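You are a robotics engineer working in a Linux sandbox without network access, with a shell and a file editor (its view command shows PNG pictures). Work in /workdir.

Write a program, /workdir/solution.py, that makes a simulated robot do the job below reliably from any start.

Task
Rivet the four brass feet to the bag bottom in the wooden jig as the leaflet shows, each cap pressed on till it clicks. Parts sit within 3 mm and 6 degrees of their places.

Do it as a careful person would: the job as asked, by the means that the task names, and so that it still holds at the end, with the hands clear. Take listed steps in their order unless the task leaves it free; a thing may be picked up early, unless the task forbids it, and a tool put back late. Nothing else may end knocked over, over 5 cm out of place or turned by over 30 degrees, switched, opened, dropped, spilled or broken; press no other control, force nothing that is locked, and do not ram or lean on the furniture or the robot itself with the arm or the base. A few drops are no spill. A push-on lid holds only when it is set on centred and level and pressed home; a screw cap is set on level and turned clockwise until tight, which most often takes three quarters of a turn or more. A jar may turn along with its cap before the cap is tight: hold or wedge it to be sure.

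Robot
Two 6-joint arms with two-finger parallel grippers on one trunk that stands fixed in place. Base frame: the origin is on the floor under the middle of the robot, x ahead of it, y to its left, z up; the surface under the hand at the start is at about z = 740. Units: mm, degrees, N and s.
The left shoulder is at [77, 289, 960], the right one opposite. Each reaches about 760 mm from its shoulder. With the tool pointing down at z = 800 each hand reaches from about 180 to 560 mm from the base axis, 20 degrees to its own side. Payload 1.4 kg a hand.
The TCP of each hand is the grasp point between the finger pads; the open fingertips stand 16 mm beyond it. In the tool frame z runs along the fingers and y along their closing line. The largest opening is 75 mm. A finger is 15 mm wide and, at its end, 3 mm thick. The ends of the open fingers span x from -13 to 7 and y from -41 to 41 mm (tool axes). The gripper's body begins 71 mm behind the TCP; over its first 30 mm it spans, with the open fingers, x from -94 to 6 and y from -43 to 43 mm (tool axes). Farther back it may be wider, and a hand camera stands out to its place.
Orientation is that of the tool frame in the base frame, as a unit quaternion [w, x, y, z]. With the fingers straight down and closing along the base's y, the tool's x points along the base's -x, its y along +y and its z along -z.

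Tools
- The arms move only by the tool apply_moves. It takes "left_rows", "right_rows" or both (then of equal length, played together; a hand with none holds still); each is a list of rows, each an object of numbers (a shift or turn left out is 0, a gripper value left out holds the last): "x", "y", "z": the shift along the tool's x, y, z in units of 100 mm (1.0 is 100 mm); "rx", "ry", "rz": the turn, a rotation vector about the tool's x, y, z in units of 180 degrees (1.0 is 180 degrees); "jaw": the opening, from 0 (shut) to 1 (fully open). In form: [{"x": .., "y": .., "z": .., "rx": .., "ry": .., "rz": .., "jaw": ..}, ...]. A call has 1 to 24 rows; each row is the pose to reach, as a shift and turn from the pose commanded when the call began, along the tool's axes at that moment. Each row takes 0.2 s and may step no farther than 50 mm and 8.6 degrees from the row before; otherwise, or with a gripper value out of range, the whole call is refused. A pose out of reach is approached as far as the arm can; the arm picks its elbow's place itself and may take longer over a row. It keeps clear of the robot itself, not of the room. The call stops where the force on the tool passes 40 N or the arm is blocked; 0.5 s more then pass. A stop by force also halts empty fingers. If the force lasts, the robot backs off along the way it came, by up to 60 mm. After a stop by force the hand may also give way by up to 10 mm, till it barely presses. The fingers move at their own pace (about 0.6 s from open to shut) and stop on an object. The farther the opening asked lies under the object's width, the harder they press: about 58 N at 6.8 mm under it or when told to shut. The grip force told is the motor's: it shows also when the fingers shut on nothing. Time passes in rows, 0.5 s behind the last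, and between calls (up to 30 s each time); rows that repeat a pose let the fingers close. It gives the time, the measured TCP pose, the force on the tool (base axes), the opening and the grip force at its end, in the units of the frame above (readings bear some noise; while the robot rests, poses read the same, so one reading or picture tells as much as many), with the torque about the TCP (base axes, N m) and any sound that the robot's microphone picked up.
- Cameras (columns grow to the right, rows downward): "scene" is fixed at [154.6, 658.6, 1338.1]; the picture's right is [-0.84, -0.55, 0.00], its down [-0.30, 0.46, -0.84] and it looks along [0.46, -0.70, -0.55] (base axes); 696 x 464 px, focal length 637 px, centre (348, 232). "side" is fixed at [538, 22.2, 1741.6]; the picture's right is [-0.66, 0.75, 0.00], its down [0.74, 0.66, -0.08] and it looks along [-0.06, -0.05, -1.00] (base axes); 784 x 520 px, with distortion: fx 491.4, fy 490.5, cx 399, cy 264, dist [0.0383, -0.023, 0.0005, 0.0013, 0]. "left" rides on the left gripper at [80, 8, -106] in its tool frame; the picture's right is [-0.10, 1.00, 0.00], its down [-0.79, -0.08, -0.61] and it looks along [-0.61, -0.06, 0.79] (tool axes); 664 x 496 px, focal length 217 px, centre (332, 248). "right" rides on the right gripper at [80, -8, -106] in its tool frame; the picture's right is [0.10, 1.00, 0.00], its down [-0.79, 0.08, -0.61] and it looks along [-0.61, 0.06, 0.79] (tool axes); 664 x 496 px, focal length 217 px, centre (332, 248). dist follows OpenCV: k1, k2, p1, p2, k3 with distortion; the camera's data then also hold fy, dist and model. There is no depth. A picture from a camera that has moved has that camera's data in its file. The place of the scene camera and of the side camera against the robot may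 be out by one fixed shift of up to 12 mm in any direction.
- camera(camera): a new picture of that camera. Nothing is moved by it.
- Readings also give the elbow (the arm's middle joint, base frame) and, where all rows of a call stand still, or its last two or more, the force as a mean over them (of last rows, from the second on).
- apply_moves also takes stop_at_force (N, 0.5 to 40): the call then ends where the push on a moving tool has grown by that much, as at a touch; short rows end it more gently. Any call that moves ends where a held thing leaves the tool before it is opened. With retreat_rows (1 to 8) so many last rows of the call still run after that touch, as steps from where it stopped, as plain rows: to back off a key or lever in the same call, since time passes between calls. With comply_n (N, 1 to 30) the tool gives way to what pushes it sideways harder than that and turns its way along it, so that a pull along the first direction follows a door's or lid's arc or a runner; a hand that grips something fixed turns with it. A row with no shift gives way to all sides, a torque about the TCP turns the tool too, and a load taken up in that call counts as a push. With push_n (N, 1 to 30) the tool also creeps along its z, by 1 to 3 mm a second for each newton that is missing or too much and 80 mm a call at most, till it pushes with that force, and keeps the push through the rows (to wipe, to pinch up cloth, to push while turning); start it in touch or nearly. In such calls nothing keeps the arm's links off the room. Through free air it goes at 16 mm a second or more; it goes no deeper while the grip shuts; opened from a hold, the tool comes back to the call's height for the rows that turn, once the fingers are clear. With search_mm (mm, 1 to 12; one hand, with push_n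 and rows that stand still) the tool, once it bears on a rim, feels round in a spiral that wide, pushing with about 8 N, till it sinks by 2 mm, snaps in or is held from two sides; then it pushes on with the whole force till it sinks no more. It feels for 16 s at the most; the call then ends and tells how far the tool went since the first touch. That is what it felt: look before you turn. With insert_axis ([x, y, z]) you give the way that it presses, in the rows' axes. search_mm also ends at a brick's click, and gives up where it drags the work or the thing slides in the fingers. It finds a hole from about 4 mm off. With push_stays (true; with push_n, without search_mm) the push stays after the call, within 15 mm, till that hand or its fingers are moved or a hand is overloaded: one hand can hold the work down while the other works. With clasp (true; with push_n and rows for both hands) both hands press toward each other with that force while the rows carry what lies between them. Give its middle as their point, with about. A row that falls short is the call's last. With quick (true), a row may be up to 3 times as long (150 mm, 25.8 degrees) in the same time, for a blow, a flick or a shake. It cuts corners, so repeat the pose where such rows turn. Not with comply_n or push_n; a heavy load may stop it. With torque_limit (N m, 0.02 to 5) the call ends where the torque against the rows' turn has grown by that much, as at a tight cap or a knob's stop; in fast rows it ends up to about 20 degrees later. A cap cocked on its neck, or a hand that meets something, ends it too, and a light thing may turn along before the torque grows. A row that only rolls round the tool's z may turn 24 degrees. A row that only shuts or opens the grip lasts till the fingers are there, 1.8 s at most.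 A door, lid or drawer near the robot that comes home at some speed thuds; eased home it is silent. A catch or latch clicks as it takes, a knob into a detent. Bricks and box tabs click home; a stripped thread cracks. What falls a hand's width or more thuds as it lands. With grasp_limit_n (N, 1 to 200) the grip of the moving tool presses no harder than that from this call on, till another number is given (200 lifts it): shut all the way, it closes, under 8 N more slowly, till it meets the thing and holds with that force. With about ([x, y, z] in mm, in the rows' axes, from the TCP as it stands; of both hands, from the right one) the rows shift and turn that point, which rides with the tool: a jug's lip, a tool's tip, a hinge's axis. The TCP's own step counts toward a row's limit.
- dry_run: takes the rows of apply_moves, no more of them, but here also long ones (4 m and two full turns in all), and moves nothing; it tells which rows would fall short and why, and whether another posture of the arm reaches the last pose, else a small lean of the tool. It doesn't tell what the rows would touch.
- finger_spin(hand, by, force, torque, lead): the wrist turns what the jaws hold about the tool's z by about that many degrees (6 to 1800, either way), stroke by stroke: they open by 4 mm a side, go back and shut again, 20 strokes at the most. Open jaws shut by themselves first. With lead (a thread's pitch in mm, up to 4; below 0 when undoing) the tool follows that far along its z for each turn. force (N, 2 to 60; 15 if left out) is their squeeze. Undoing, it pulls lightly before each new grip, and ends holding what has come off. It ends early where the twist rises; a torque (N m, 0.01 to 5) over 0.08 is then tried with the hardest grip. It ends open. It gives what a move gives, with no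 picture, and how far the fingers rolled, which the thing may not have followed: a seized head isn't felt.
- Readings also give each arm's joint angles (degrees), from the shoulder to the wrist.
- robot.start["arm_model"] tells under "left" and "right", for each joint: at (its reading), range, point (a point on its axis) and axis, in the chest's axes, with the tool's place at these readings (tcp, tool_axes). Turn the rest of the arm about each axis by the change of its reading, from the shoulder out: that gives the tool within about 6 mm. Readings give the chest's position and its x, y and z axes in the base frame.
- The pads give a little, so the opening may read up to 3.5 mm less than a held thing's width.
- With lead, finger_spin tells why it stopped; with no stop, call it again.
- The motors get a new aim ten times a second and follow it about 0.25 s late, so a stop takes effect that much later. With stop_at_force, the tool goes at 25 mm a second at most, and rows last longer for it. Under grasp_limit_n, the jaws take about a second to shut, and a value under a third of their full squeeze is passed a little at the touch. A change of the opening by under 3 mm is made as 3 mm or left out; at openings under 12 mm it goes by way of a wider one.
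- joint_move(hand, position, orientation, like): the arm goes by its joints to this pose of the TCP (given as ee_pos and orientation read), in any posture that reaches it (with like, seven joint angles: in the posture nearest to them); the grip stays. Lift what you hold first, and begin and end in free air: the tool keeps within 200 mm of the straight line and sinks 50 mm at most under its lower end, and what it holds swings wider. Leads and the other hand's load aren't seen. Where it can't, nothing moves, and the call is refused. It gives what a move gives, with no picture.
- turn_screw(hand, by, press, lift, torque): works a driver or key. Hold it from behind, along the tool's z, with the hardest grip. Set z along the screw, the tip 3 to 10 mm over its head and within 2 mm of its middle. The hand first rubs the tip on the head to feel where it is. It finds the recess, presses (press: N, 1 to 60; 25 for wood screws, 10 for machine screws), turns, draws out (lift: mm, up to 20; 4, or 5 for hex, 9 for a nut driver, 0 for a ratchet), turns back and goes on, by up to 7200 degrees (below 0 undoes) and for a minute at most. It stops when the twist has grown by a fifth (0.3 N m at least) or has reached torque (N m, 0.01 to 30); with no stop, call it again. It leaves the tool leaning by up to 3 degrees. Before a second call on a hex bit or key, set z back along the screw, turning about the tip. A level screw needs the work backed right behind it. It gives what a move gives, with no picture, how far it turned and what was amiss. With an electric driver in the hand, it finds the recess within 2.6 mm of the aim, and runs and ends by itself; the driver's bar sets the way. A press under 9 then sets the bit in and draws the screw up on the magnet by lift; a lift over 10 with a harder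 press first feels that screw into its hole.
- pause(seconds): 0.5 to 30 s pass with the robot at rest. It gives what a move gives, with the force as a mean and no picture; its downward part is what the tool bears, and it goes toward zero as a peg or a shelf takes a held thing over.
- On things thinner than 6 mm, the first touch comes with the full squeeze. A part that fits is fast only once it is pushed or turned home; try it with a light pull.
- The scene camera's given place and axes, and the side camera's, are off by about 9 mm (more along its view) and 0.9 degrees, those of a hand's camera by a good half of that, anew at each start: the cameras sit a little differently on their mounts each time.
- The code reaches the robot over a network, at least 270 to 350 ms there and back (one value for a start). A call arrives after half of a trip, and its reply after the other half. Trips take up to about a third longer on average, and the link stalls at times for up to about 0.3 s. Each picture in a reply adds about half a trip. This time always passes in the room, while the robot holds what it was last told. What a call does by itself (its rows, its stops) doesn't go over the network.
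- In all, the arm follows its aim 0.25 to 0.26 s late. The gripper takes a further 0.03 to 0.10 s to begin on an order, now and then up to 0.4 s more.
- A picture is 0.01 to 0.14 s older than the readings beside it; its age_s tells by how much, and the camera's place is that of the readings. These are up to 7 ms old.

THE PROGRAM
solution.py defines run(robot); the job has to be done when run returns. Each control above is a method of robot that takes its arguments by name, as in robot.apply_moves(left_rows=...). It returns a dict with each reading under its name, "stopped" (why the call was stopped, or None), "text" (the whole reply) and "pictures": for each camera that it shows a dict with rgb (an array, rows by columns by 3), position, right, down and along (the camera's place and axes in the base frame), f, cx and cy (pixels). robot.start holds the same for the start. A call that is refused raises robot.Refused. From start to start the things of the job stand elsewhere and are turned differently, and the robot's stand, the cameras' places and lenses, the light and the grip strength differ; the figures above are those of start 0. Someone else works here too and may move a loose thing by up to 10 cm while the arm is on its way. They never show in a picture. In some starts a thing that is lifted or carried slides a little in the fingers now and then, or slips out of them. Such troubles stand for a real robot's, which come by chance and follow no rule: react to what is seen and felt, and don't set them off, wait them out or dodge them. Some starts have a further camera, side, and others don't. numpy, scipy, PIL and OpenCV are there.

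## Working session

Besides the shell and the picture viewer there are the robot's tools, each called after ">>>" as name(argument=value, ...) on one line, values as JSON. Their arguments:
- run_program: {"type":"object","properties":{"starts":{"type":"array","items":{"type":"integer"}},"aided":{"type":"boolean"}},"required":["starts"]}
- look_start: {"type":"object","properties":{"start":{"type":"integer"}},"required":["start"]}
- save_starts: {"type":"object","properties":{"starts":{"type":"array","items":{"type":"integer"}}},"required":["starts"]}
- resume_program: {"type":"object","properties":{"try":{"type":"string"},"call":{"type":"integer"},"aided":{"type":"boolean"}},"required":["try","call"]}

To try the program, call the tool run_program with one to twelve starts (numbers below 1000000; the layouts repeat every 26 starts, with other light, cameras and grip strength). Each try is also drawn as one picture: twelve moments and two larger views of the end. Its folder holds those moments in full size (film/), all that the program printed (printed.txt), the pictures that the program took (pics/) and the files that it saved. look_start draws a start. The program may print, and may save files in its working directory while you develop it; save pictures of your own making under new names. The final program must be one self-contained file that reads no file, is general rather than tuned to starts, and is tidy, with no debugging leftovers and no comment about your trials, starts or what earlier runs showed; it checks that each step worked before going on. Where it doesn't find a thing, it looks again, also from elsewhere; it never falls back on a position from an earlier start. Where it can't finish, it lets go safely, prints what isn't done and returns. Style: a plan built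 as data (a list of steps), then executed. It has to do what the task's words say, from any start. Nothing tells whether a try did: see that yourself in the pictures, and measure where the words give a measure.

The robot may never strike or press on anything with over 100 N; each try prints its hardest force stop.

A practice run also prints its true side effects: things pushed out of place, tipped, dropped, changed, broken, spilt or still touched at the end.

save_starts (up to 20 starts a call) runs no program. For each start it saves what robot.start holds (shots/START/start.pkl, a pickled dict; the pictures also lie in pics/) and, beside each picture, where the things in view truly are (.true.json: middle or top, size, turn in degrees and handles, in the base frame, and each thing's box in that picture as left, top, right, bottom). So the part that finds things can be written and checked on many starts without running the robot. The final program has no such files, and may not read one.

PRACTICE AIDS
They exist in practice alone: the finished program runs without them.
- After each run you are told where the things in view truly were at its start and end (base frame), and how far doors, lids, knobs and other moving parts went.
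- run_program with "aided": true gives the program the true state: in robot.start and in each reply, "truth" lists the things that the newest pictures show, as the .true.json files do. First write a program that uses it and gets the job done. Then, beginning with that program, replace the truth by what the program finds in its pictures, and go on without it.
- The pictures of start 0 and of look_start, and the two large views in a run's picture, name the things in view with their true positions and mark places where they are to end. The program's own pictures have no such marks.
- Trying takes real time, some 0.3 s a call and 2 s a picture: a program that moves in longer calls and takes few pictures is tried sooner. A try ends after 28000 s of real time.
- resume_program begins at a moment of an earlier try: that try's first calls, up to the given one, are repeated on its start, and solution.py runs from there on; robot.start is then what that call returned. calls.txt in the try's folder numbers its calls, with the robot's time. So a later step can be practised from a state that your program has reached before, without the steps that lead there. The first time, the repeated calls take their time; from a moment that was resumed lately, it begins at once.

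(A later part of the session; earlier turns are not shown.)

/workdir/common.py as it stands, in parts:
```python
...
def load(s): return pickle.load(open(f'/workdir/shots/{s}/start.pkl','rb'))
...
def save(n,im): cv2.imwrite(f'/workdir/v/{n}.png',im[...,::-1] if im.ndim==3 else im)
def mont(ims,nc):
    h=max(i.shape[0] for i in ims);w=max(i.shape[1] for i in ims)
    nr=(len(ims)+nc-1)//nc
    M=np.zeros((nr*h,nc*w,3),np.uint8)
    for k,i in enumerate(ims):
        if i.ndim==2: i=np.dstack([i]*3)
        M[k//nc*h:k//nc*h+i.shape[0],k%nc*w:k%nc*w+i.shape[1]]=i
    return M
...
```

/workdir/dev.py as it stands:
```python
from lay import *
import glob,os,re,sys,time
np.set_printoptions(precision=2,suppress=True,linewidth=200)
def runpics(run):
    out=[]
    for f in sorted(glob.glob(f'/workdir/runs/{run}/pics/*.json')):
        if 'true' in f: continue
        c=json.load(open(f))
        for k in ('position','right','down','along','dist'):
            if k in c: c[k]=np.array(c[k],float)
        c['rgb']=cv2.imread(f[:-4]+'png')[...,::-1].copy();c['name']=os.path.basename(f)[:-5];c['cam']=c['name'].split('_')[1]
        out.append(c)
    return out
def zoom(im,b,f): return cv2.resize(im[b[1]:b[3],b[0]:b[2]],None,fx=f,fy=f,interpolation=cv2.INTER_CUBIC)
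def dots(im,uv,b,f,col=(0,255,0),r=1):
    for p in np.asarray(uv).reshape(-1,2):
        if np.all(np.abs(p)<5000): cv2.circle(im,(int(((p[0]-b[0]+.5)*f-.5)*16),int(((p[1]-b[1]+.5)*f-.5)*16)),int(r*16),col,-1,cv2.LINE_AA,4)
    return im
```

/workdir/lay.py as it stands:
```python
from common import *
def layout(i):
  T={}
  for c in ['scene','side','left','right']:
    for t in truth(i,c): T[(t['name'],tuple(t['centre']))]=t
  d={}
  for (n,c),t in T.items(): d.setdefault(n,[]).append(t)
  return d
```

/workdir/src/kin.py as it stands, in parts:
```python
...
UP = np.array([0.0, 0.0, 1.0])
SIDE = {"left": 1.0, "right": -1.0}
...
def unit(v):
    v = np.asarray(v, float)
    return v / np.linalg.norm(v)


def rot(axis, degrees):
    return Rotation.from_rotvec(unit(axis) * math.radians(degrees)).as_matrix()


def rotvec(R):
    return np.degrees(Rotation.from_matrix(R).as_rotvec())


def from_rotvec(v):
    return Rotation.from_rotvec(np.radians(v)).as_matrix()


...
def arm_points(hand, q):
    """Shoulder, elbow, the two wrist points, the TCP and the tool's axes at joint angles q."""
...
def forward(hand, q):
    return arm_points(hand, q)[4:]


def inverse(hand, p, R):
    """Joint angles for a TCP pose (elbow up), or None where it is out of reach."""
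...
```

View /workdir/v/a.png

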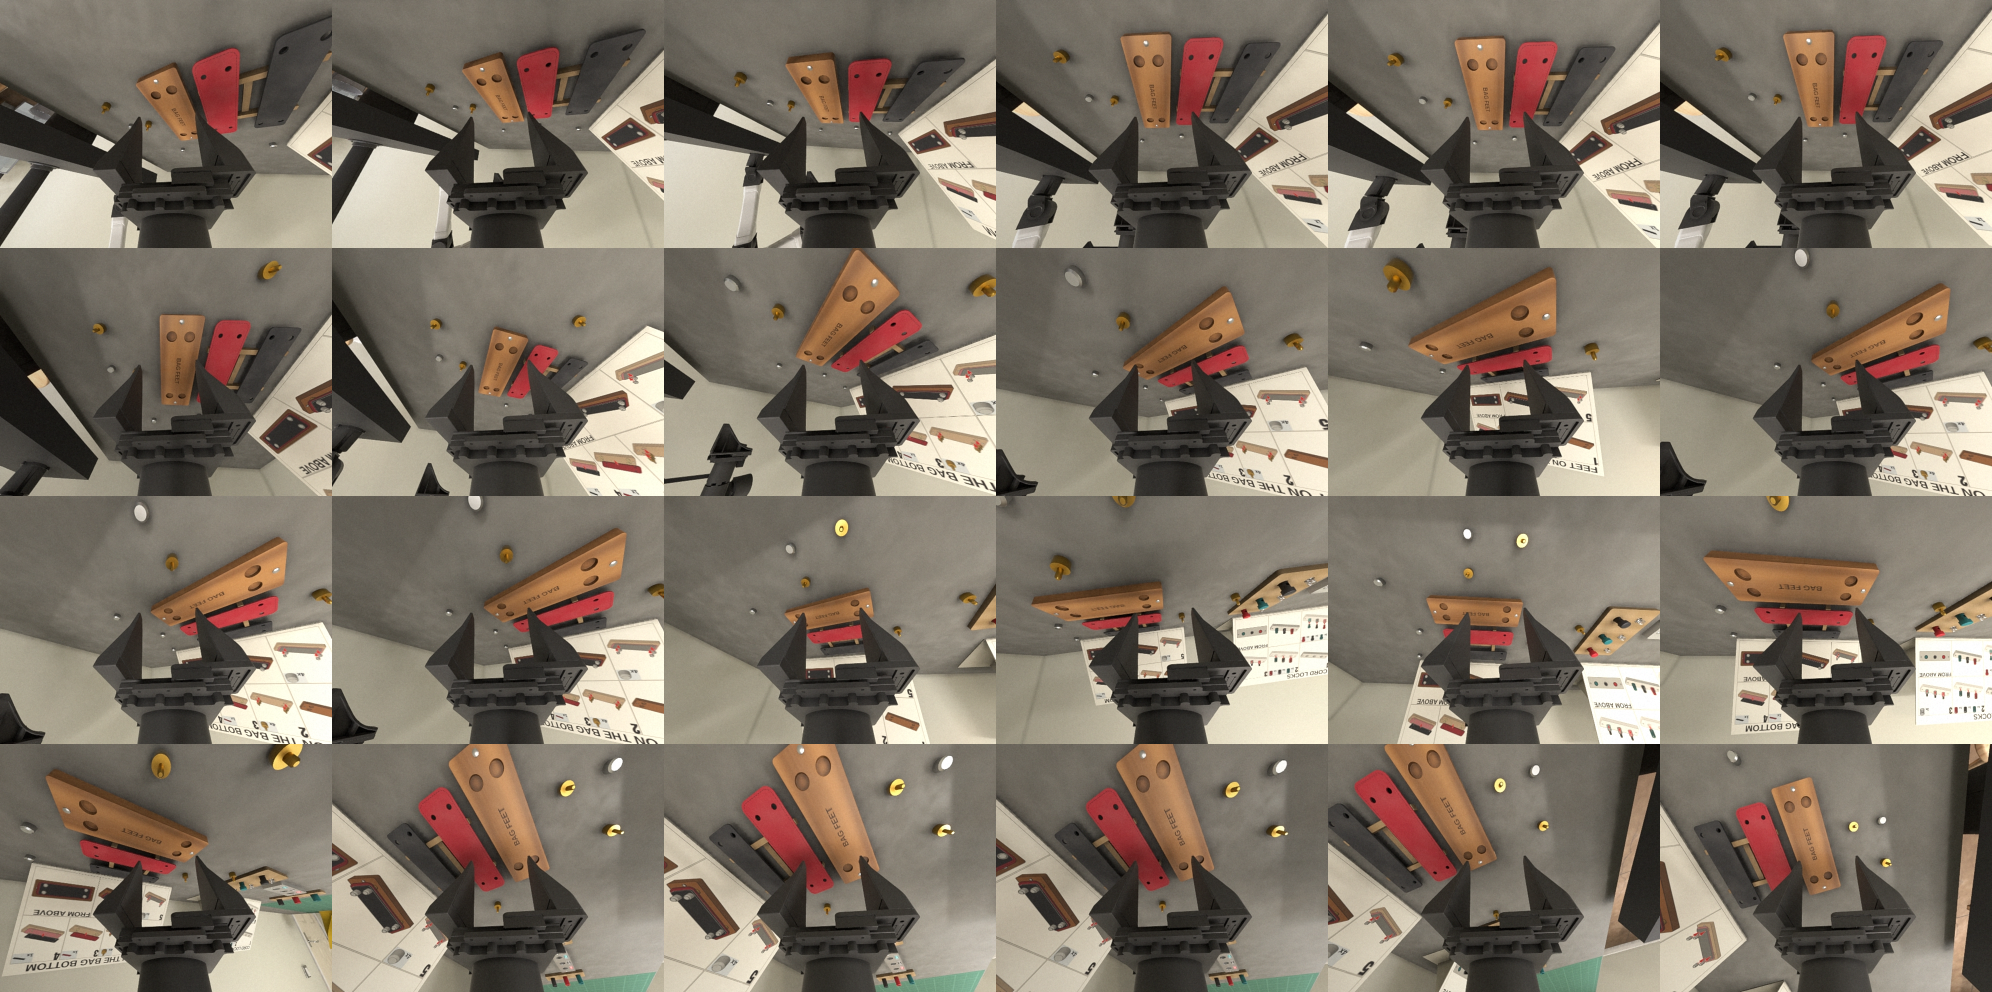

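View /workdir/v/b.png

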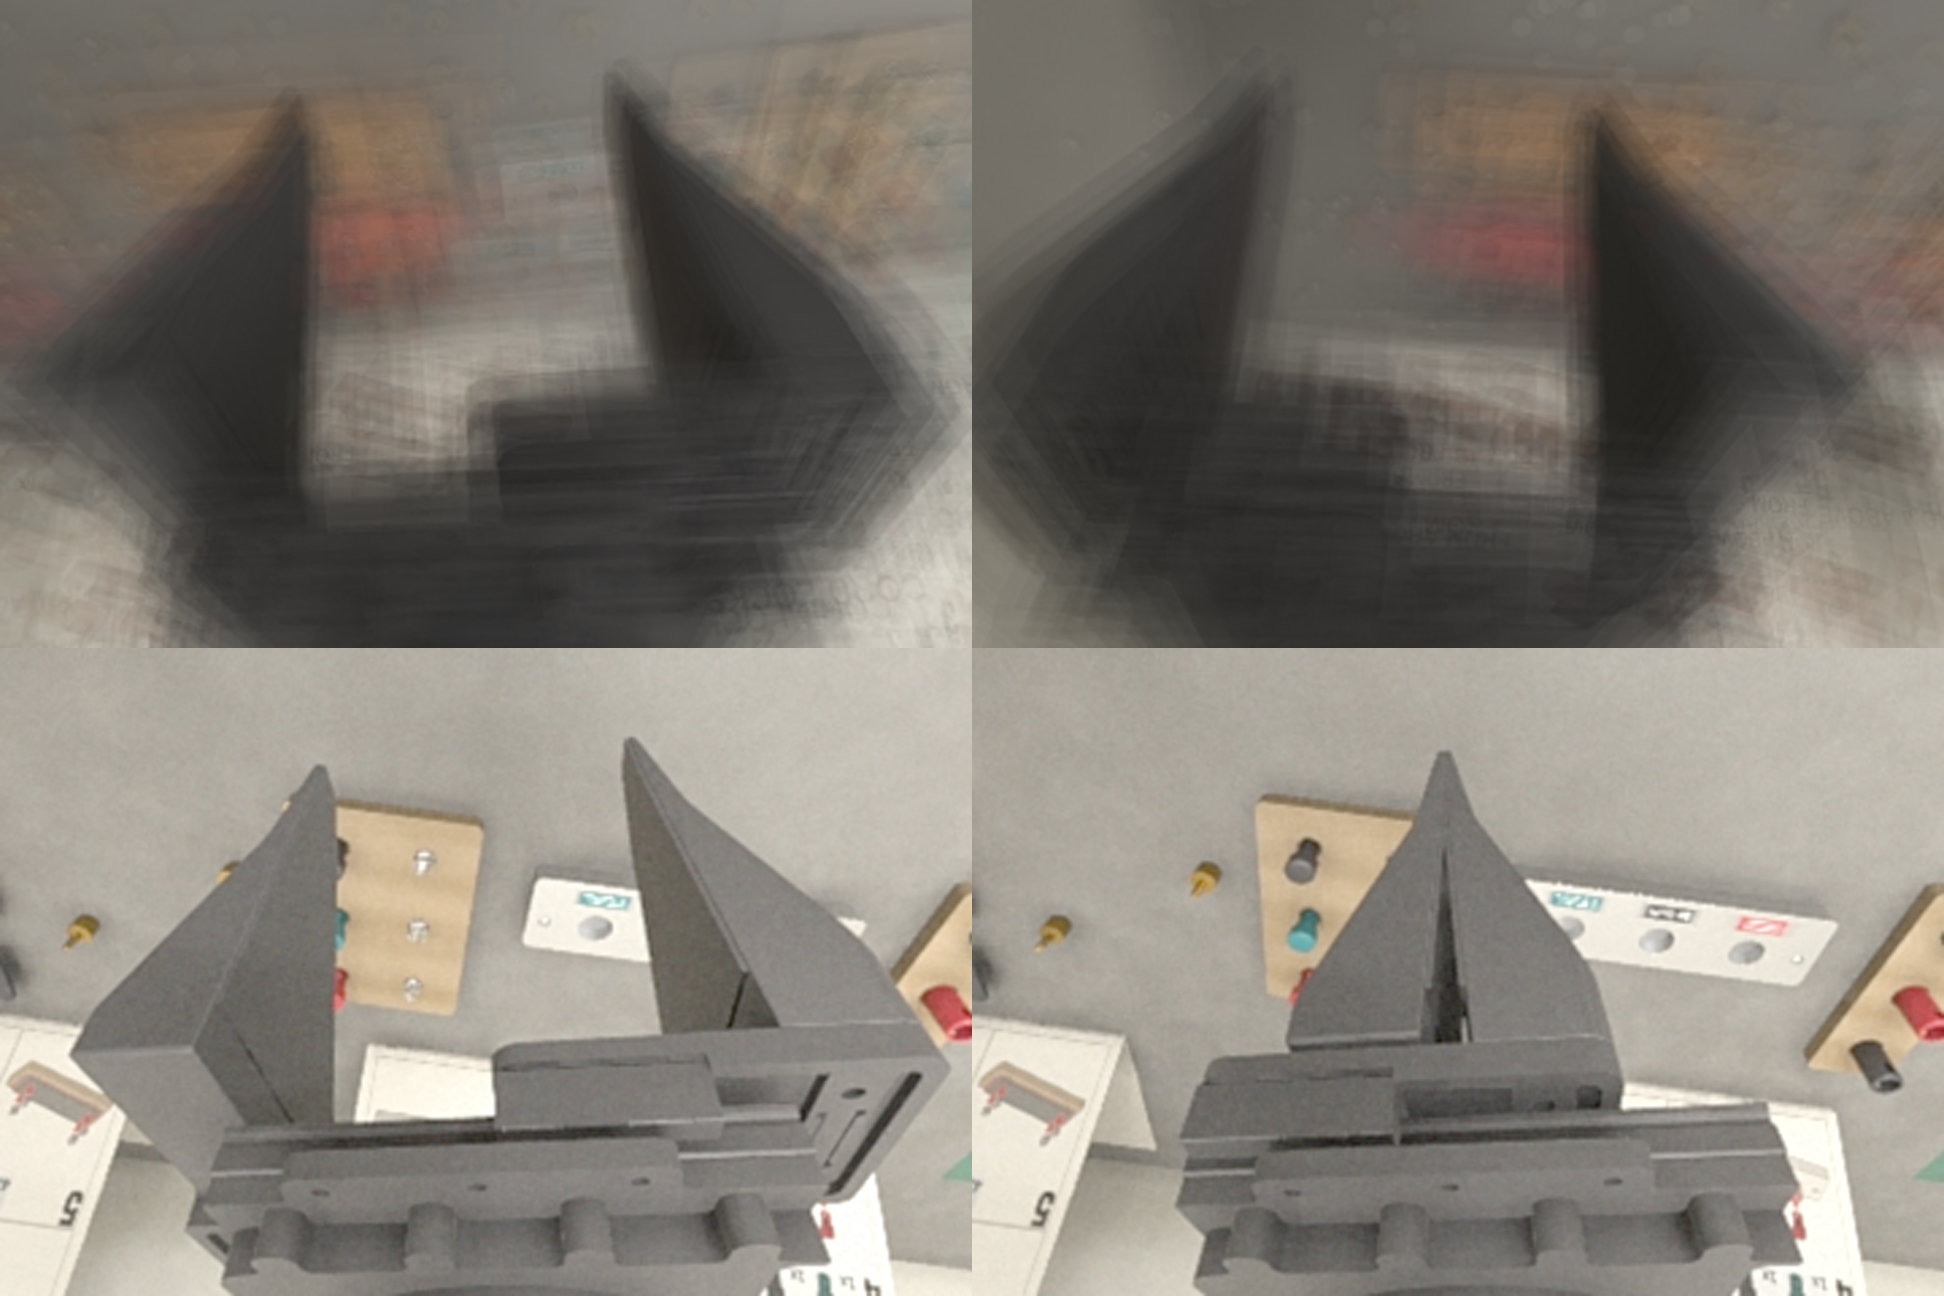

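```bash
cd /workdir; cat > src/vis.py <<'E'
import cv2

TABLE_Z = 740.0
GREY = 110.0


class Pose:
    """A rigid placement: rotation R and position p."""

    def __init__(self, p=(0.0, 0.0, 0.0), R=None):
        self.p = np.array(p, float)
        self.R = np.eye(3) if R is None else np.array(R, float)

    def __matmul__(self, other):
        return Pose(self.p + self.R @ other.p, self.R @ other.R)

    def __call__(self, points):
        return np.asarray(points, float) @ self.R.T + self.p

    def inv(self):
        return Pose(-self.R.T @ self.p, self.R.T)

    def moved(self, shift=(0.0, 0.0, 0.0), turn=None):
        """Shifted, and turned about its own origin, along the outer axes."""
        return Pose(self.p + shift, self.R if turn is None else from_rotvec(turn) @ self.R)

    def offset_to(self, other):
        return np.concatenate([other.p - self.p, rotvec(other.R @ self.R.T)])

    @property
    def yaw(self):
        return math.degrees(math.atan2(self.R[1, 0], self.R[0, 0]))


def flat_pose(x, y, z, yaw=0.0):
    return Pose((x, y, z), rot(UP, yaw))


class View:
    """A picture with its camera; its colours are scaled so that the table is a neutral grey."""

    def __init__(self, picture, pose=None):
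        self.image = np.asarray(picture["rgb"], np.float32)
        self.given = Pose(picture["position"], Rotation.from_matrix(
            np.column_stack([picture["right"], picture["down"], picture["along"]])).as_matrix())
        self.pose = pose or self.given
        self.f = np.array([picture["f"], picture.get("fy", picture["f"])], float)
        self.centre = np.array([picture["cx"] - 0.5, picture["cy"] - 0.5])
        self.dist = np.array(picture["dist"], float) if "dist" in picture else None
        self.hidden = np.zeros(self.image.shape[:2], np.uint8)

    def balance(self):
        xs, ys = np.meshgrid(np.arange(260.0, 700.0, 8.0), np.arange(-450.0, 330.0, 8.0))
        uv = self.project(np.column_stack([xs.ravel(), ys.ravel(), np.full(xs.size, TABLE_Z)]))
        uv = uv[self.sees(uv)]
        colours = self.sample(uv) if len(uv) > 50 else self.image.reshape(-1, 3)[::50]
        level = colours.mean(axis=1)
        colours = colours[(np.ptp(colours, axis=1) < 0.35 * level) & (level > 0.7 * np.median(level))]
        if len(colours):
            self.image = self.image * (GREY / np.median(colours, axis=0)).astype(np.float32)
        return self

    def project(self, points, pose=None):
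        pose = pose or self.pose
        v = (np.asarray(points, float) - pose.p) @ pose.R
        xy = np.clip(v[..., :2] / np.maximum(v[..., 2:], 1e-3), -20, 20)
        if self.dist is not None:
            k1, k2, p1, p2, k3 = self.dist
            x, y = xy[..., 0], xy[..., 1]
            r2 = x * x + y * y
            gain = np.where(r2 < 1.5, 1 + r2 * (k1 + r2 * (k2 + r2 * k3)), 2.0)
            xy = np.stack([x * gain + 2 * p1 * x * y + p2 * (r2 + 2 * x * x),
                           y * gain + p1 * (r2 + 2 * y * y) + 2 * p2 * x * y], axis=-1)
        return xy * self.f + self.centre

    def sees(self, uv, margin=2):
        h, w = self.hidden.shape
        u, v = np.rint(uv[..., 0]).astype(int), np.rint(uv[..., 1]).astype(int)
        inside = (u >= margin) & (u < w - margin) & (v >= margin) & (v < h - margin)
        return inside & (self.hidden[np.clip(v, 0, h - 1), np.clip(u, 0, w - 1)] == 0)

    def sample(self, uv, image=None):
        image = self.image if image is None else image
        grid = np.asarray(uv, np.float32)
        grid = grid[:, None] if grid.ndim == 2 else grid
        out = cv2.remap(image, grid[..., 0], grid[..., 1], cv2.INTER_LINEAR, borderMode=cv2.BORDER_REPLICATE)
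        return out[:, 0] if np.ndim(uv) == 2 else out

    def outline_mask(self, solids, grow=2, pose=None):
        """The pixels covered by the convex hulls of these sets of points."""
        pose = pose or self.pose
        mask = np.zeros_like(self.hidden)
        for points in solids:
            points = points[(points - pose.p) @ pose.R[:, 2] > 5.0]
            if len(points) > 2:
                cv2.fillConvexPoly(mask, cv2.convexHull(np.rint(self.project(points, pose)).astype(np.int32)), 1)
        return cv2.dilate(mask, np.ones((2 * grow + 1,) * 2, np.uint8)) if grow else mask


class Edges:
    """Points on a thing's edges in its own frame, each with a neighbour along the edge and a point on the thing's side of it.

    tint weighs red, green and blue so that the thing stands out; a zero tint takes any contrast."""

    def __init__(self, points, along, inward, tint):
        self.points = np.asarray(points, float).reshape(-1, 3)
        self.along = np.broadcast_to(np.asarray(along, float), self.points.shape)
        self.inward = np.broadcast_to(np.asarray(inward, float), self.points.shape)
        self.tint = np.broadcast_to(np.asarray(tint, float), self.points.shape)

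    def __len__(self):
        return len(self.points)

    def __getitem__(self, keep):
        return Edges(self.points[keep], self.along[keep], self.inward[keep], self.tint[keep])

    def __add__(self, other):
        return Edges(*(np.vstack([getattr(self, k), getattr(other, k)]) for k in ("points", "along", "inward", "tint")))

    def placed(self, pose):
        return Edges(pose(self.points), self.along @ pose.R.T, self.inward @ pose.R.T, self.tint)

    def in_picture(self, view):
        """Pixels of the points, and unit normals that point into the thing."""
        uv = view.project(self.points)
        along = view.project(self.points + 0.1 * self.along) - uv
        normal = along[:, ::-1] * [-1.0, 1.0] / np.maximum(np.linalg.norm(along, axis=1, keepdims=True), 1e-9)
        side = np.sum(normal * (view.project(self.points + 0.1 * self.inward) - uv), axis=1, keepdims=True)
        return uv, normal * np.where(side < 0, -1.0, 1.0)


def edge_strength(view, uv, normal, tint, steps):
    """The contrast across each edge at these pixel offsets along its normal."""
    lines = uv[:, None] + steps[None, :, None] * normal[:, None]
    sideways = normal[:, None, ::-1] * [-0.8, 0.8]
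    change = sum(view.sample(lines + 0.7 * normal[:, None] + k * sideways)
                 - view.sample(lines - 0.7 * normal[:, None] + k * sideways) for k in (-1, 0, 1)) / 3
    tinted = np.einsum("nkc,nc->nk", change, tint)
    return np.where(tint.any(axis=1, keepdims=True), tinted, np.sqrt(np.mean(change ** 2, axis=2)))


def match_edges(view, edges, reach, floor=3.0):
    """For each edge point: pixel, normal, offset to the picture's edge and a weight (0 where there is none)."""
    uv, normal = edges.in_picture(view)
    steps = np.arange(-reach - 0.5, reach + 0.51, 0.5)
    strength = edge_strength(view, uv, normal, edges.tint, steps)
    middle = strength[:, 1:-1]
    peaks = np.where((middle >= strength[:, :-2]) & (middle > strength[:, 2:]), middle, 0.0)
    best = np.argmax(peaks * np.exp(-0.5 * (steps[1:-1] / reach) ** 2), axis=1)
    rows = np.arange(len(uv))
    before, top, after = (strength[rows, best + k] for k in range(3))
    offset = steps[best + 1] + 0.25 * (before - after) / np.minimum(before - 2 * top + after, -1e-6)
    weight = np.clip((peaks[rows, best] - floor) / (2 * floor), 0.0, 1.0)
    return uv, normal, np.where(weight > 0, offset, 0.0), weight


def fit_edges(sights, sigma, reaches, start=None):
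    """Adjusts parameters (prior: zero, with spread sigma) till modelled edges lie on the pictures' edges.

    sights(x) gives a list of (view, edges, pixels): the visible edges for the parameters x, and a
    function that gives their pixels for parameters near x.  Returns the parameters, their
    covariance and the share of edge points that were met."""
    sigma = np.asarray(sigma, float)
    root = np.diag(1 / sigma) if sigma.ndim == 1 else np.linalg.cholesky(np.linalg.inv(sigma)).T
    n = len(root)
    x = np.zeros(n) if start is None else np.array(start, float)
    information, share = root.T @ root, 0.0
    for reach in reaches:
        slopes, offsets, weights = [], [], []
        for view, edges, pixels in sights(x):
            if len(edges):
                uv, normal, offset, weight = match_edges(view, edges, reach)
                slopes.append(np.column_stack([np.sum((pixels(x + 0.01 * e) - uv) * normal, axis=1) / 0.01 for e in np.eye(n)]))
                offsets.append(offset)
                weights.append(weight)
        if not slopes:
            return x, np.linalg.inv(root.T @ root), 0.0
        J, offset, weight = np.vstack(slopes), np.concatenate(offsets), np.concatenate(weights)
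        step = np.zeros(n)
        for scale in np.geomspace(reach, max(0.5, reach / 5), 6):
            w = weight / (1 + ((offset - J @ step) / scale) ** 2) ** 2
            information = J.T @ (J * w[:, None]) + root.T @ root
            step = np.linalg.solve(information, J.T @ (w * offset) - root.T @ root @ x)
        x = x + step
        share = float(np.mean((weight > 0) & (np.abs(offset - J @ step) < 1.0)))
    return x, np.linalg.inv(information), share


def ring(radius, count, centre=(0.0, 0.0, 0.0)):
    """Points of a level circle, and its outward normals."""
    a = np.linspace(0, 2 * np.pi, count, endpoint=False)
    out = np.column_stack([np.cos(a), np.sin(a), np.zeros(count)])
    return centre + radius * out, out


def rounded_outline(length, width, radius, step=3.0):
    """Points round a level rectangle with rounded corners, and its outward normals."""
    a, b = length / 2 - radius, width / 2 - radius
    points, normals = [], []
    for s in (1.0, -1.0):
        for x in np.linspace(-a, a, int(2 * a / step)):
            points.append((x, s * width / 2, 0.0))
            normals.append((0.0, s, 0.0))
        for y in np.linspace(-b, b, int(3 * b / step)):
            points.append((s * length / 2, y, 0.0))
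            normals.append((s, 0.0, 0.0))
    for out in (heading(angle) for angle in range(15, 360, 30)):
        points.append(np.sign(out) * [a, b, 0.0] + radius * out)
        normals.append(out)
    return np.array(points), np.array(normals)


def level_edges(points, inward, tint):
    return Edges(points, np.cross(UP, inward), inward, tint)
E
cat > cal1.py <<'E'
from dev import *
exec(open('src/kin.py').read());exec(open('src/vis.py').read())
WOOD=(0.8,0,-0.8);RED=(0.7,-0.7,0)
D=dict(L=220,W=74,H=16,hx=75,hy=16,pr=9.5)
def jig_edges(eye,D=D):
    pts,out=rounded_outline(D['L'],D['W'],5)
    e=level_edges(pts,-out,WOOD)
    face=np.sum((eye-pts)*out,1)/np.linalg.norm(eye-pts,axis=1)>0.3
    e=e+Edges((pts-[0,0,D['H']])[face],np.cross(UP,out[face]),UP,WOOD)
    for sx in (-1,1):
        for sy in (-1,1):
            p,o=ring(D['pr'],24,(sx*D['hx'],sy*D['hy'],0));e=e+level_edges(p,o,WOOD)
    return e
def hide(v,h):
    m=np.zeros_like(v.hidden)
    poly=np.array([(165,335),(265,215),(290,215),(292,340),(375,320),(372,205),(400,205),(510,330),(430,496),(230,496)])
    if h=='right': poly[:,0]=663-poly[:,0]
    cv2.fillPoly(m,[poly],1);v.hidden=m
def top_view(v,z,box,res):
    xs,ys=np.meshgrid(np.arange(box[0],box[1],res),np.arange(box[2],box[3],res))
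    uv=v.project(np.stack([xs,ys,0*xs+z],-1));return v.sample(uv),v.sees(uv),xs,ys
def woodness(im):
    r,g,b=im[...,0],im[...,1],im[...,2];s=r+g+b+10
    return ((r-b)/s>0.16)&((r-g)/s>0.08)&((g-b)/s>0.06)&((g-b)/s<0.22)
def locate(v,z,box,L,W,test):
    im,ok,xs,ys=top_view(v,z,box,3.)
    m=np.where(ok,test(im)*2.-1,0).astype(np.float32);best=None
    gx,gy=np.meshgrid(np.arange(-45,46)*3.,np.arange(-45,46)*3.)
    for yaw in range(-110,-69,2):
        a,b=heading(yaw)[:2];u=np.abs(gx*a+gy*b);w=np.abs(-gx*b+gy*a)
        k=np.where((u<L/2)&(w<W/2),1,np.where((u<L/2+15)&(w<W/2+15),-1,0)).astype(np.float32)
        s=cv2.filter2D(m,-1,k,borderType=cv2.BORDER_CONSTANT)/np.abs(k).sum();i=np.unravel_index(s.argmax(),s.shape)
        if best is None or s[i]>best[0]: best=(s[i],xs[i],ys[i],yaw)
    return best
def fitcam(v,jig,sig,reaches,extra=None):
    base=v.pose
    def sights(x):
        v.pose=base.moved(x[:3],x[3:]);e=jig_edges(jig.inv()(v.pose.p)).placed(jig)
        if extra is not None: e=e+extra
        e=e[v.sees(v.project(e.points))]
        return [(v,e,lambda y:v.project(e.points,base.moved(y[:3],y[3:])))]
    x,C,share=fit_edges(sights,sig,reaches);v.pose=base.moved(x[:3],x[3:]);return x,C,share
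if __name__=='__main__':
  out={};ims=[]
  for st in (0,7,11):
    P=runpics(f'004_start{st}');res=[]
    for k,p in enumerate(P):
        if p['cam'] not in SIDE or k<8 or 32<=k<36: continue
        v=View(p);hide(v,p['cam']);v.balance()
        s,x,y,yaw=locate(v,756,(330,680,-250,300),220,74,woodness)
        jig=flat_pose(x,y,756,yaw)
        xx,C,share=fitcam(v,jig,[10,10,10,4,4,4],[12,8,6,4,3,2,2])
        res.append((p['cam'],v.given,jig.inv()@v.pose,share,C,p['name']))
        if k%7==0: print(st,p['name'],round(s,2),x,y,yaw,xx,np.sqrt(np.diag(C)),round(share,2))
        if k in(12,20,24) and st!=7:
            e=jig_edges(jig.inv()(v.pose.p)).placed(jig);b=(110,20,560,300);ims.append(dots(zoom(p['rgb'],b,1.5),v.project(e.points),b,1.5))
    print([round(r[3],2) for r in res]);out[st]=[(h,g.p,g.R,c.p,c.R,s,C,n) for h,g,c,s,C,n in res]
  pickle.dump(out,open('cal1.pkl','wb'));save('a',mont(ims,3))
E
time python3 cal1.py
```

```text
0 029_left 0.82 501.0 23.0 -86 [17.96 -4.1  18.23  0.92  7.63  1.27] [0.93 1.79 1.83 0.36 0.49 0.26] 0.42
0 046_left 0.68 516.0 23.0 -82 [-15.5  -27.     5.12   1.97   1.01   6.1 ] [0.69 1.21 1.25 0.18 0.22 0.25] 0.98
0 063_left 0.72 516.0 35.0 -86 [ 6.44  2.25  7.73 -1.13  2.11  0.94] [3.42 2.21 1.11 0.46 0.84 0.16] 0.94
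0 100_right 0.8 510.0 47.0 -92 [ 6.35 27.82 -6.57 -1.75 -1.12  1.27] [0.86 0.23 0.65 0.11 0.39 0.07] 0.99
0 116_right 0.65 501.0 35.0 -90 [ 2.82  9.02 -6.98 -2.38 -0.64  3.69] [0.31 0.79 0.68 0.15 0.2  0.18] 0.99
0 132_right 0.74 498.0 41.0 -98 [11.37 22.53 -5.77 -3.11  0.92 -4.41] [0.42 0.75 0.62 0.15 0.16 0.15] 0.99
[0.98, 0.97, 0.98, 0.69, 1.0, 0.71, 0.42, 0.99, 1.0, 1.0, 1.0, 0.95, 0.97, 0.98, 1.0, 1.0, 1.0, 1.0, 1.0, 0.95, 0.94, 0.93, 1.0, 0.96, 1.0, 1.0, 0.66, 0.92, 0.92, 0.91, 0.99, 0.82, 0.71, 0.74, 1.0, 0.99, 1.0, 0.99, 1.0, 0.51, 0.99, 0.99, 1.0, 1.0, 0.99, 0.99, 0.46, 0.98]
7 029_left 0.73 465.0 -58.0 -92 [ 15.18 -14.65  -0.14   2.2    4.32  -0.12] [2.86 0.77 1.14 0.25 0.82 0.13] 0.85
7 046_left 0.62 462.0 -49.0 -88 [16.97 -7.81 -0.06  2.17  4.13  2.37] [1.22 3.45 2.76 0.59 0.78 0.45] 0.38
7 063_left 0.46 465.0 -34.0 -92 [ 4.41 -5.91 -3.83  0.81  1.11 -0.34] [4.15 1.11 1.03 0.31 1.32 0.09] 0.81
7 100_right 0.63 459.0 -22.0 -84 [12.26 -7.27  3.43  0.48  0.79  3.78] [1.32 0.56 0.81 0.19 0.47 0.06] 0.95
7 117_right 0.77 447.0 -19.0 -90 [17.39  0.87 25.8   0.62  8.29 -1.83] [0.55 2.79 1.26 0.44 0.28 0.42] 0.43
7 133_right 0.8 447.0 -19.0 -88 [-11.4   -2.79   4.31  -0.29  -1.19   0.03] [0.67 0.73 0.6  0.15 0.25 0.11] 0.95
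[0.87, 0.66, 0.65, 0.94, 0.81, 0.89, 0.85, 0.9, 0.82, 0.3, 0.35, 0.38, 0.36, 0.38, 0.37, 0.38, 0.86, 0.28, 0.3, 0.85, 0.81, 0.83, 0.86, 0.75, 0.92, 0.93, 0.77, 0.66, 0.64, 0.68, 0.95, 0.96, 0.59, 0.57, 0.55, 0.9, 0.9, 0.43, 0.92, 0.96, 0.94, 0.59, 0.94, 0.93, 0.95, 0.93, 0.95, 0.69]
11 029_left 0.77 462.0 17.0 -90 [ -4.69 -14.52  -7.33   0.9   -0.69   0.82] [3.31 1.22 1.51 0.3  1.01 0.12] 0.65
11 045_left 0.76 450.0 26.0 -90 [ -5.52 -13.66  -4.1    1.98  -0.59   1.6 ] [0.44 0.99 0.6  0.17 0.2  0.16] 0.89
11 062_left 0.76 447.0 20.0 -90 [-1.8  -9.16 -5.24  1.3  -0.68  0.63] [0.4  0.86 0.55 0.17 0.2  0.15] 0.87
11 098_right 0.63 459.0 32.0 -90 [10.01 -7.23 -2.29  1.29  1.35  3.08] [1.07 0.82 1.58 0.3  0.59 0.21] 0.77
11 114_right 0.83 459.0 26.0 -92 [25.24 -4.67 11.75  0.56  8.23 -0.06] [1.55 1.67 1.34 0.38 0.52 0.17] 0.61
11 130_right 0.66 456.0 29.0 -92 [11.78 -0.07  5.98 -0.11  3.88 -0.77] [2.3  1.54 0.8  0.37 0.72 0.14] 0.76
[0.84, 0.84, 0.66, 0.59, 0.6, 0.54, 0.65, 0.92, 0.84, 0.84, 0.89, 0.43, 0.9, 0.89, 0.88, 0.45, 0.48, 0.9, 0.63, 0.87, 0.87, 0.87, 0.7, 0.87, 0.35, 0.92, 0.64, 0.95, 0.92, 0.89, 0.77, 0.84, 0.92, 0.82, 0.75, 0.59, 0.62, 0.61, 0.92, 0.94, 0.94, 0.93, 0.9, 0.75, 0.76, 0.78, 0.36, 0.4]
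real	0m11.041s
user	0m10.255s
sys	0m0.313s
```

View /workdir/v/a.png

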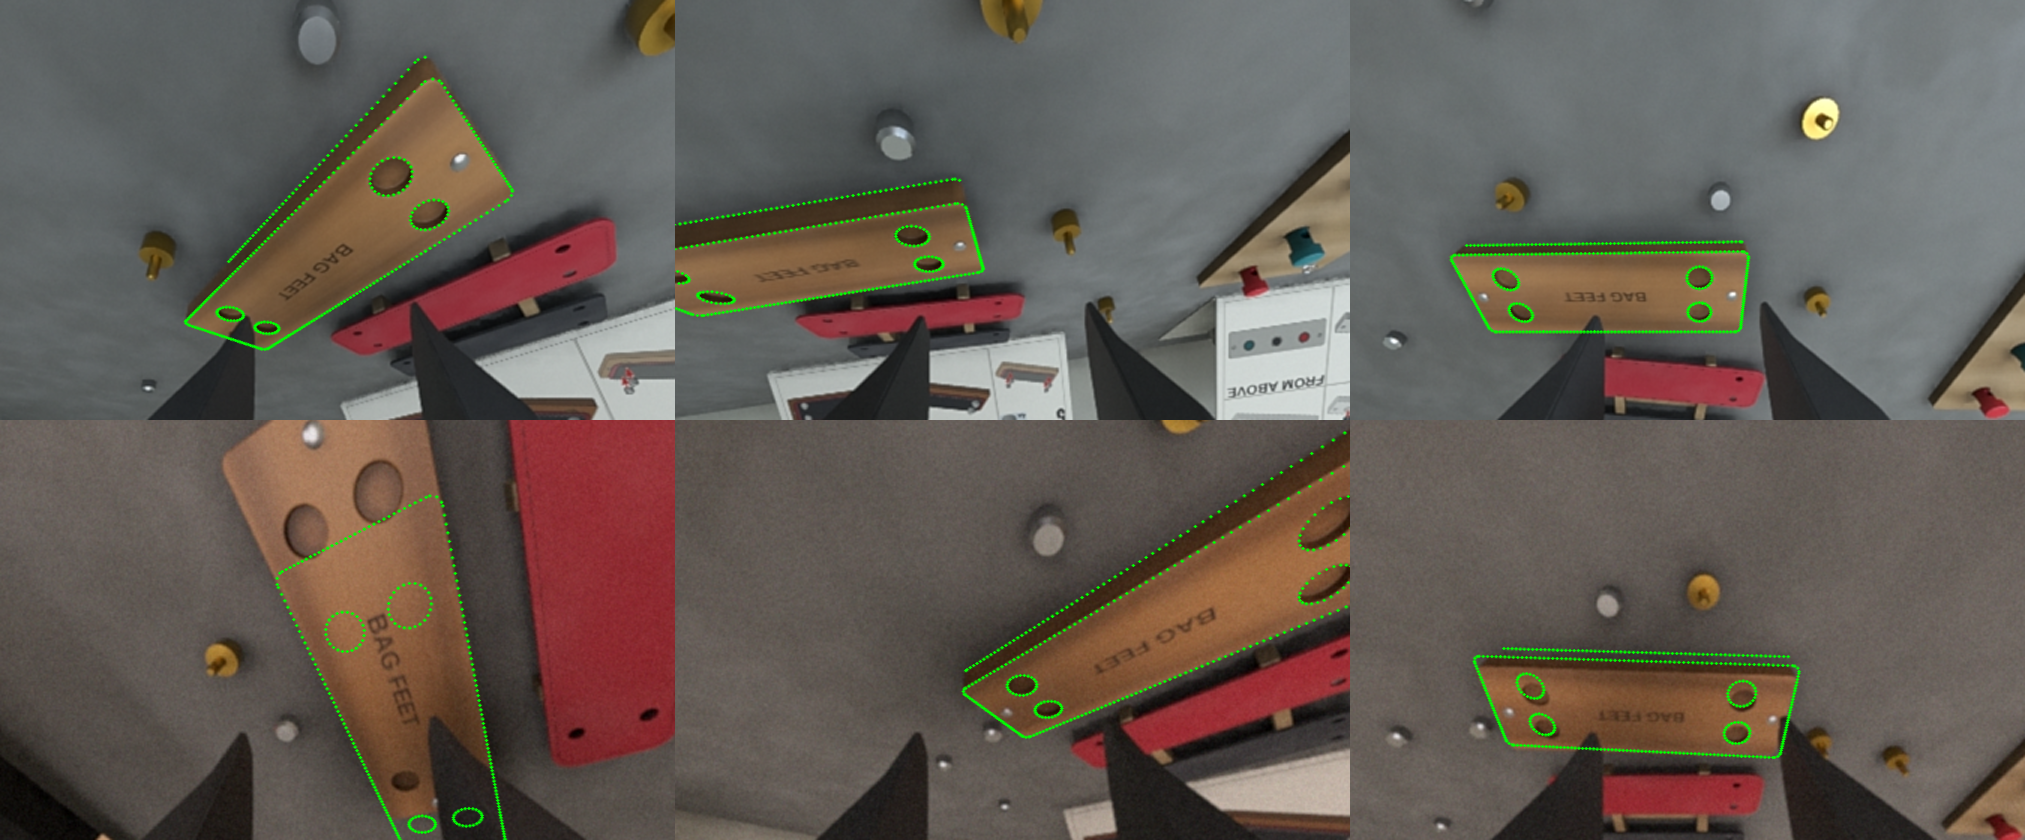

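```bash
cd /workdir; cat > cal2.py <<'E'
from cal1 import *
from scipy.optimize import least_squares
def mount(st,h):
    s=load(st);q=np.delete(s['arm_model'][h]['at'],2)
    w=s[h+'_orientation'];T=Pose(s[h+'_ee_pos'],Rotation.from_quat(w[1:]+w[:1]).as_matrix())
    return T.inv()@View(s['pictures'][h]).given
def torques(h,q):
    sh,el,wr,kn,tcp,R=arm_points(h,q);out=heading(-SIDE[h]*q[0]);n=np.array([-out[1],out[0],0])
    ms=[((sh+el)/2,1.4,2),((el+wr)/2,1.0,3),((wr+kn)/2,.45,4),(kn+R[:,2]*20,.35,5),(kn+R[:,2]*70,.6,6)]
    sw=np.cross(n,unit(kn-wr))*-1
    ax=[(sh,UP*0),(sh,n),(el,n),(wr,n),(kn,SIDE[h]*sw),(kn,-SIDE[h]*R[:,2])]
    return np.array([sum(np.cross(c-o,[0,0,-9.8*m])@a for c,m,k in ms if k>j)/1000 for j,(o,a) in enumerate(ax)])
def predict(h,q,M,x):
    T=Pose(*forward(h,q+x[:6]+x[12:18]*torques(h,q)))
    return T@M.moved(x[6:9],x[9:12])
if __name__=='__main__':
  data=pickle.load(open('cal1.pkl','rb'));OUT={}
  for st in (0,7,11):
    M={h:mount(st,h) for h in SIDE}
    def getq(h,G): T=G@M[h].inv();return inverse(h,T.p,T.R)
    obs=[(h,getq(h,Pose(gp,gR)),Pose(cp,cR),C,n) for h,gp,gR,cp,cR,s,C,n in data[st] if s>.8]
    P={p['name']:p for p in runpics(f'004_start{st}')}
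    sig=np.array(([2]*6+[3]*3+[.4]*3+[1e-4,.2,.3,.6,.6,1e-4])*2)
    for it in range(2):
        def res(x,raw=False):
            jig=flat_pose(x[36],x[37],756+x[39],x[38]);r=[]
            for h,q,c,C,n in obs:
                d=predict(h,q,M[h],x[:18] if h=='left' else x[18:36]).offset_to(jig@c)
                r.append(d if raw else np.linalg.solve(np.linalg.cholesky(C*.25+np.diag([.7,.7,.7,.15,.15,.15])**2),d))
            return np.array(r) if raw else np.concatenate(r+[x[:36]/sig,[x[39]/3]])
        x=least_squares(res,np.r_[np.zeros(36),480,0,-90,0],loss='soft_l1').x
        jig=flat_pose(x[36],x[37],756+x[39],x[38])
        if it==0:
            obs=[];sh=[]
            for h,gp,gR,cp,cR,s,C,n in data[st]:
                q=getq(h,Pose(gp,gR));v=View(P[n],predict(h,q,M[h],x[:18] if h=='left' else x[18:36]));hide(v,h);v.balance()
                xx,C,s=fitcam(v,jig,[4,4,4,2,2,2],[6,4,3,2,2]);sh.append(s)
                if s>.7: obs.append((h,q,jig.inv()@v.pose,C,n))
            print(np.array(sh))
    print(st,'jig',x[36:]);print(x[:36].reshape(2,18));r=res(x,True);print('rms',np.sqrt((r**2).mean(0)))
    if st==0:
      for o,d in zip(obs[:24],r): print(o[4],o[1].round(),d)
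    OUT[st]=(x,[(h,q,c.p,c.R,C,n) for h,q,c,C,n in obs])
  pickle.dump(OUT,open('cal2.pkl','wb'))
E
time python3 cal2.py
```

```text
[0.99 0.97 0.98 0.99 1.   1.   1.   0.99 1.   1.   1.   0.95 0.97 0.97 1.   1.   1.   1.   1.   0.93 0.88 0.91 1.   0.95 1.   1.   0.88 0.92 0.92 0.92 0.99 0.95 1.   1.   1.   0.99 0.99 0.99 1.
 1.   0.99 1.   1.   1.   0.99 0.99 1.   0.98]
0 jig [503.03  31.3  -90.28  -3.48]
[[ 0.08 -0.43  0.88 -0.28 -0.12 -2.79  4.59  0.88 -9.91 -0.28  0.2   0.04  0.    0.1  -0.07  0.1  -0.25  0.  ]
 [ 0.4   1.78 -0.55  1.32 -0.21 -3.41 -5.39  2.68 11.93  0.35 -0.45 -0.15  0.   -0.08 -0.02  0.25  0.72  0.  ]]
rms [1.41 1.13 1.4  0.33 0.3  0.22]
015_left [ 29.  60.  46.  72.  92. -56.] [-1.89  0.68 -2.74 -0.59 -0.55 -0.03]
017_left [ 20.  48.  60.  64.  84. -50.] [-0.67 -0.17 -2.35 -0.16 -0.3  -0.19]
020_left [ 23.  44.  73.  39.  73. -27.] [ 1.91  0.75 -1.99 -0.17  0.14 -0.13]
022_left [ 28.  42.  85.  28.  83. -10.] [ 0.85 -0.24  0.95  0.32  0.27  0.15]
024_left [ 28.  41.  85.  28.  83. -10.] [ 0.07 -1.33  0.76  0.29  0.16 -0.07]
027_left [28. 41. 84. 28. 84. -9.] [ 0.8  -0.25  1.25  0.33  0.26  0.22]
029_left [35. 42. 81. 33. 86.  2.] [-0.58 -1.04  0.15  0.22 -0.05  0.06]
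031_left [23. 41. 91. 12. 86.  2.] [ 0.62 -0.35  0.72  0.09  0.11 -0.12]
034_left [24. 37. 80. 49. 85.  8.] [ 0.93 -0.61  1.12  0.32  0.32  0.19]
037_left [35. 59. 45. 60. 91.  9.] [0.43 0.15 0.8  0.02 0.12 0.12]
039_left [23. 47. 72. 45. 87. 10.] [-0.12 -0.49  0.19  0.02  0.09 -0.09]
042_left [ 25.  25. 113.  10. 108.  22.] [-1.22 -1.03  0.39  0.16 -0.1   0.4 ]
044_left [ 25.  25. 113.  10. 108.  22.] [-1.28 -1.27 -0.33 -0.02 -0.17 -0.05]
046_left [ 26.  25. 112.  10. 108.  22.] [-1.   -0.53  0.44  0.08 -0.09  0.3 ]
049_left [25. 64. 40. 67. 92. 23.] [-0.34  0.14  0.79 -0.22  0.02 -0.19]
051_left [20. 50. 60. 70. 97. 30.] [-0.86  0.78 -0.08 -0.43 -0.13 -0.15]
053_left [24. 46. 65. 63. 89. 31.] [-1.48  0.2  -0.3  -0.   -0.2  -0.02]
056_left [ 26.  46.  76.  35. 102.  33.] [ 0.05  1.14  0.87 -0.16 -0.06  0.08]
058_left [ 30.  41.  85.  33. 110.  58.] [-0.74  2.51 -1.25 -0.32 -0.44 -0.04]
061_left [14. 48. 65. 67. 83. 84.] [ 2.15  1.39  0.15 -0.4   0.59 -0.3 ]
063_left [13. 48. 65. 67. 83. 84.] [ 1.92  1.68 -0.01 -0.63  0.51 -0.35]
065_left [14. 48. 65. 68. 83. 84.] [ 2.65  2.19  0.08 -0.24  0.39 -0.01]
068_left [15. 53. 62. 64. 69. 92.] [-1.73 -0.75 -0.56  0.15 -0.36  0.15]
070_left [ 32.  59.  48.  76. 112. 111.] [ 2.21 -2.18 -4.01  1.   -0.26  0.54]
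[0.87 0.91 0.95 0.94 0.92 0.83 0.87 0.9  0.82 0.91 0.87 0.86 0.86 0.77 0.83 0.82 0.85 0.92 0.8  0.82 0.82 0.81 0.75 0.77 0.93 0.93 0.93 0.9  0.92 0.89 0.95 0.96 0.97 0.94 0.93 0.91 0.91 0.92 0.92
 0.96 0.94 0.95 0.94 0.92 0.95 0.93 0.95 0.76]
7 jig [448.76 -12.14 -88.48   2.04]
[[-2.84 -2.36  0.04  5.83 -1.92  0.47  4.73 -2.93  5.33  0.19  0.14  0.07  0.    0.18 -0.02  1.63  2.79  0.  ]
 [ 1.33 -1.86  0.73 -0.11  0.82  1.94  0.21 -3.61 -6.7  -0.51 -0.41  0.15  0.    0.11  0.09  0.41  0.73 -0.  ]]
rms [2.61 1.49 1.46 0.38 0.54 0.16]
[0.83 0.85 0.88 0.86 0.86 0.85 0.88 0.92 0.81 0.85 0.89 0.9  0.9  0.89 0.88 0.85 0.92 0.9  0.9  0.88 0.88 0.87 0.8  0.85 0.91 0.81 0.72 0.94 0.92 0.9  0.8  0.84 0.87 0.82 0.99 0.9  0.92 0.93 0.94
 0.94 0.93 0.94 0.91 0.82 0.82 0.76 0.85 0.74]
11 jig [456.25  28.59 -89.81   0.34]
[[ 0.75 -1.55  0.09  0.75  2.03  1.4  -5.35 -3.76  9.74 -0.39 -0.08  0.04  0.    0.15 -0.08  1.03  1.32  0.  ]
 [-0.21  1.14 -1.91  0.72 -0.98 -1.87 -1.48 -0.05 -7.62 -0.46 -0.07 -0.05 -0.   -0.01  0.28  0.19  0.09 -0.  ]]
rms [2.74 1.62 1.65 0.32 0.66 0.27]
real	2m11.640s
user	2m17.207s
sys	0m0.253s
```

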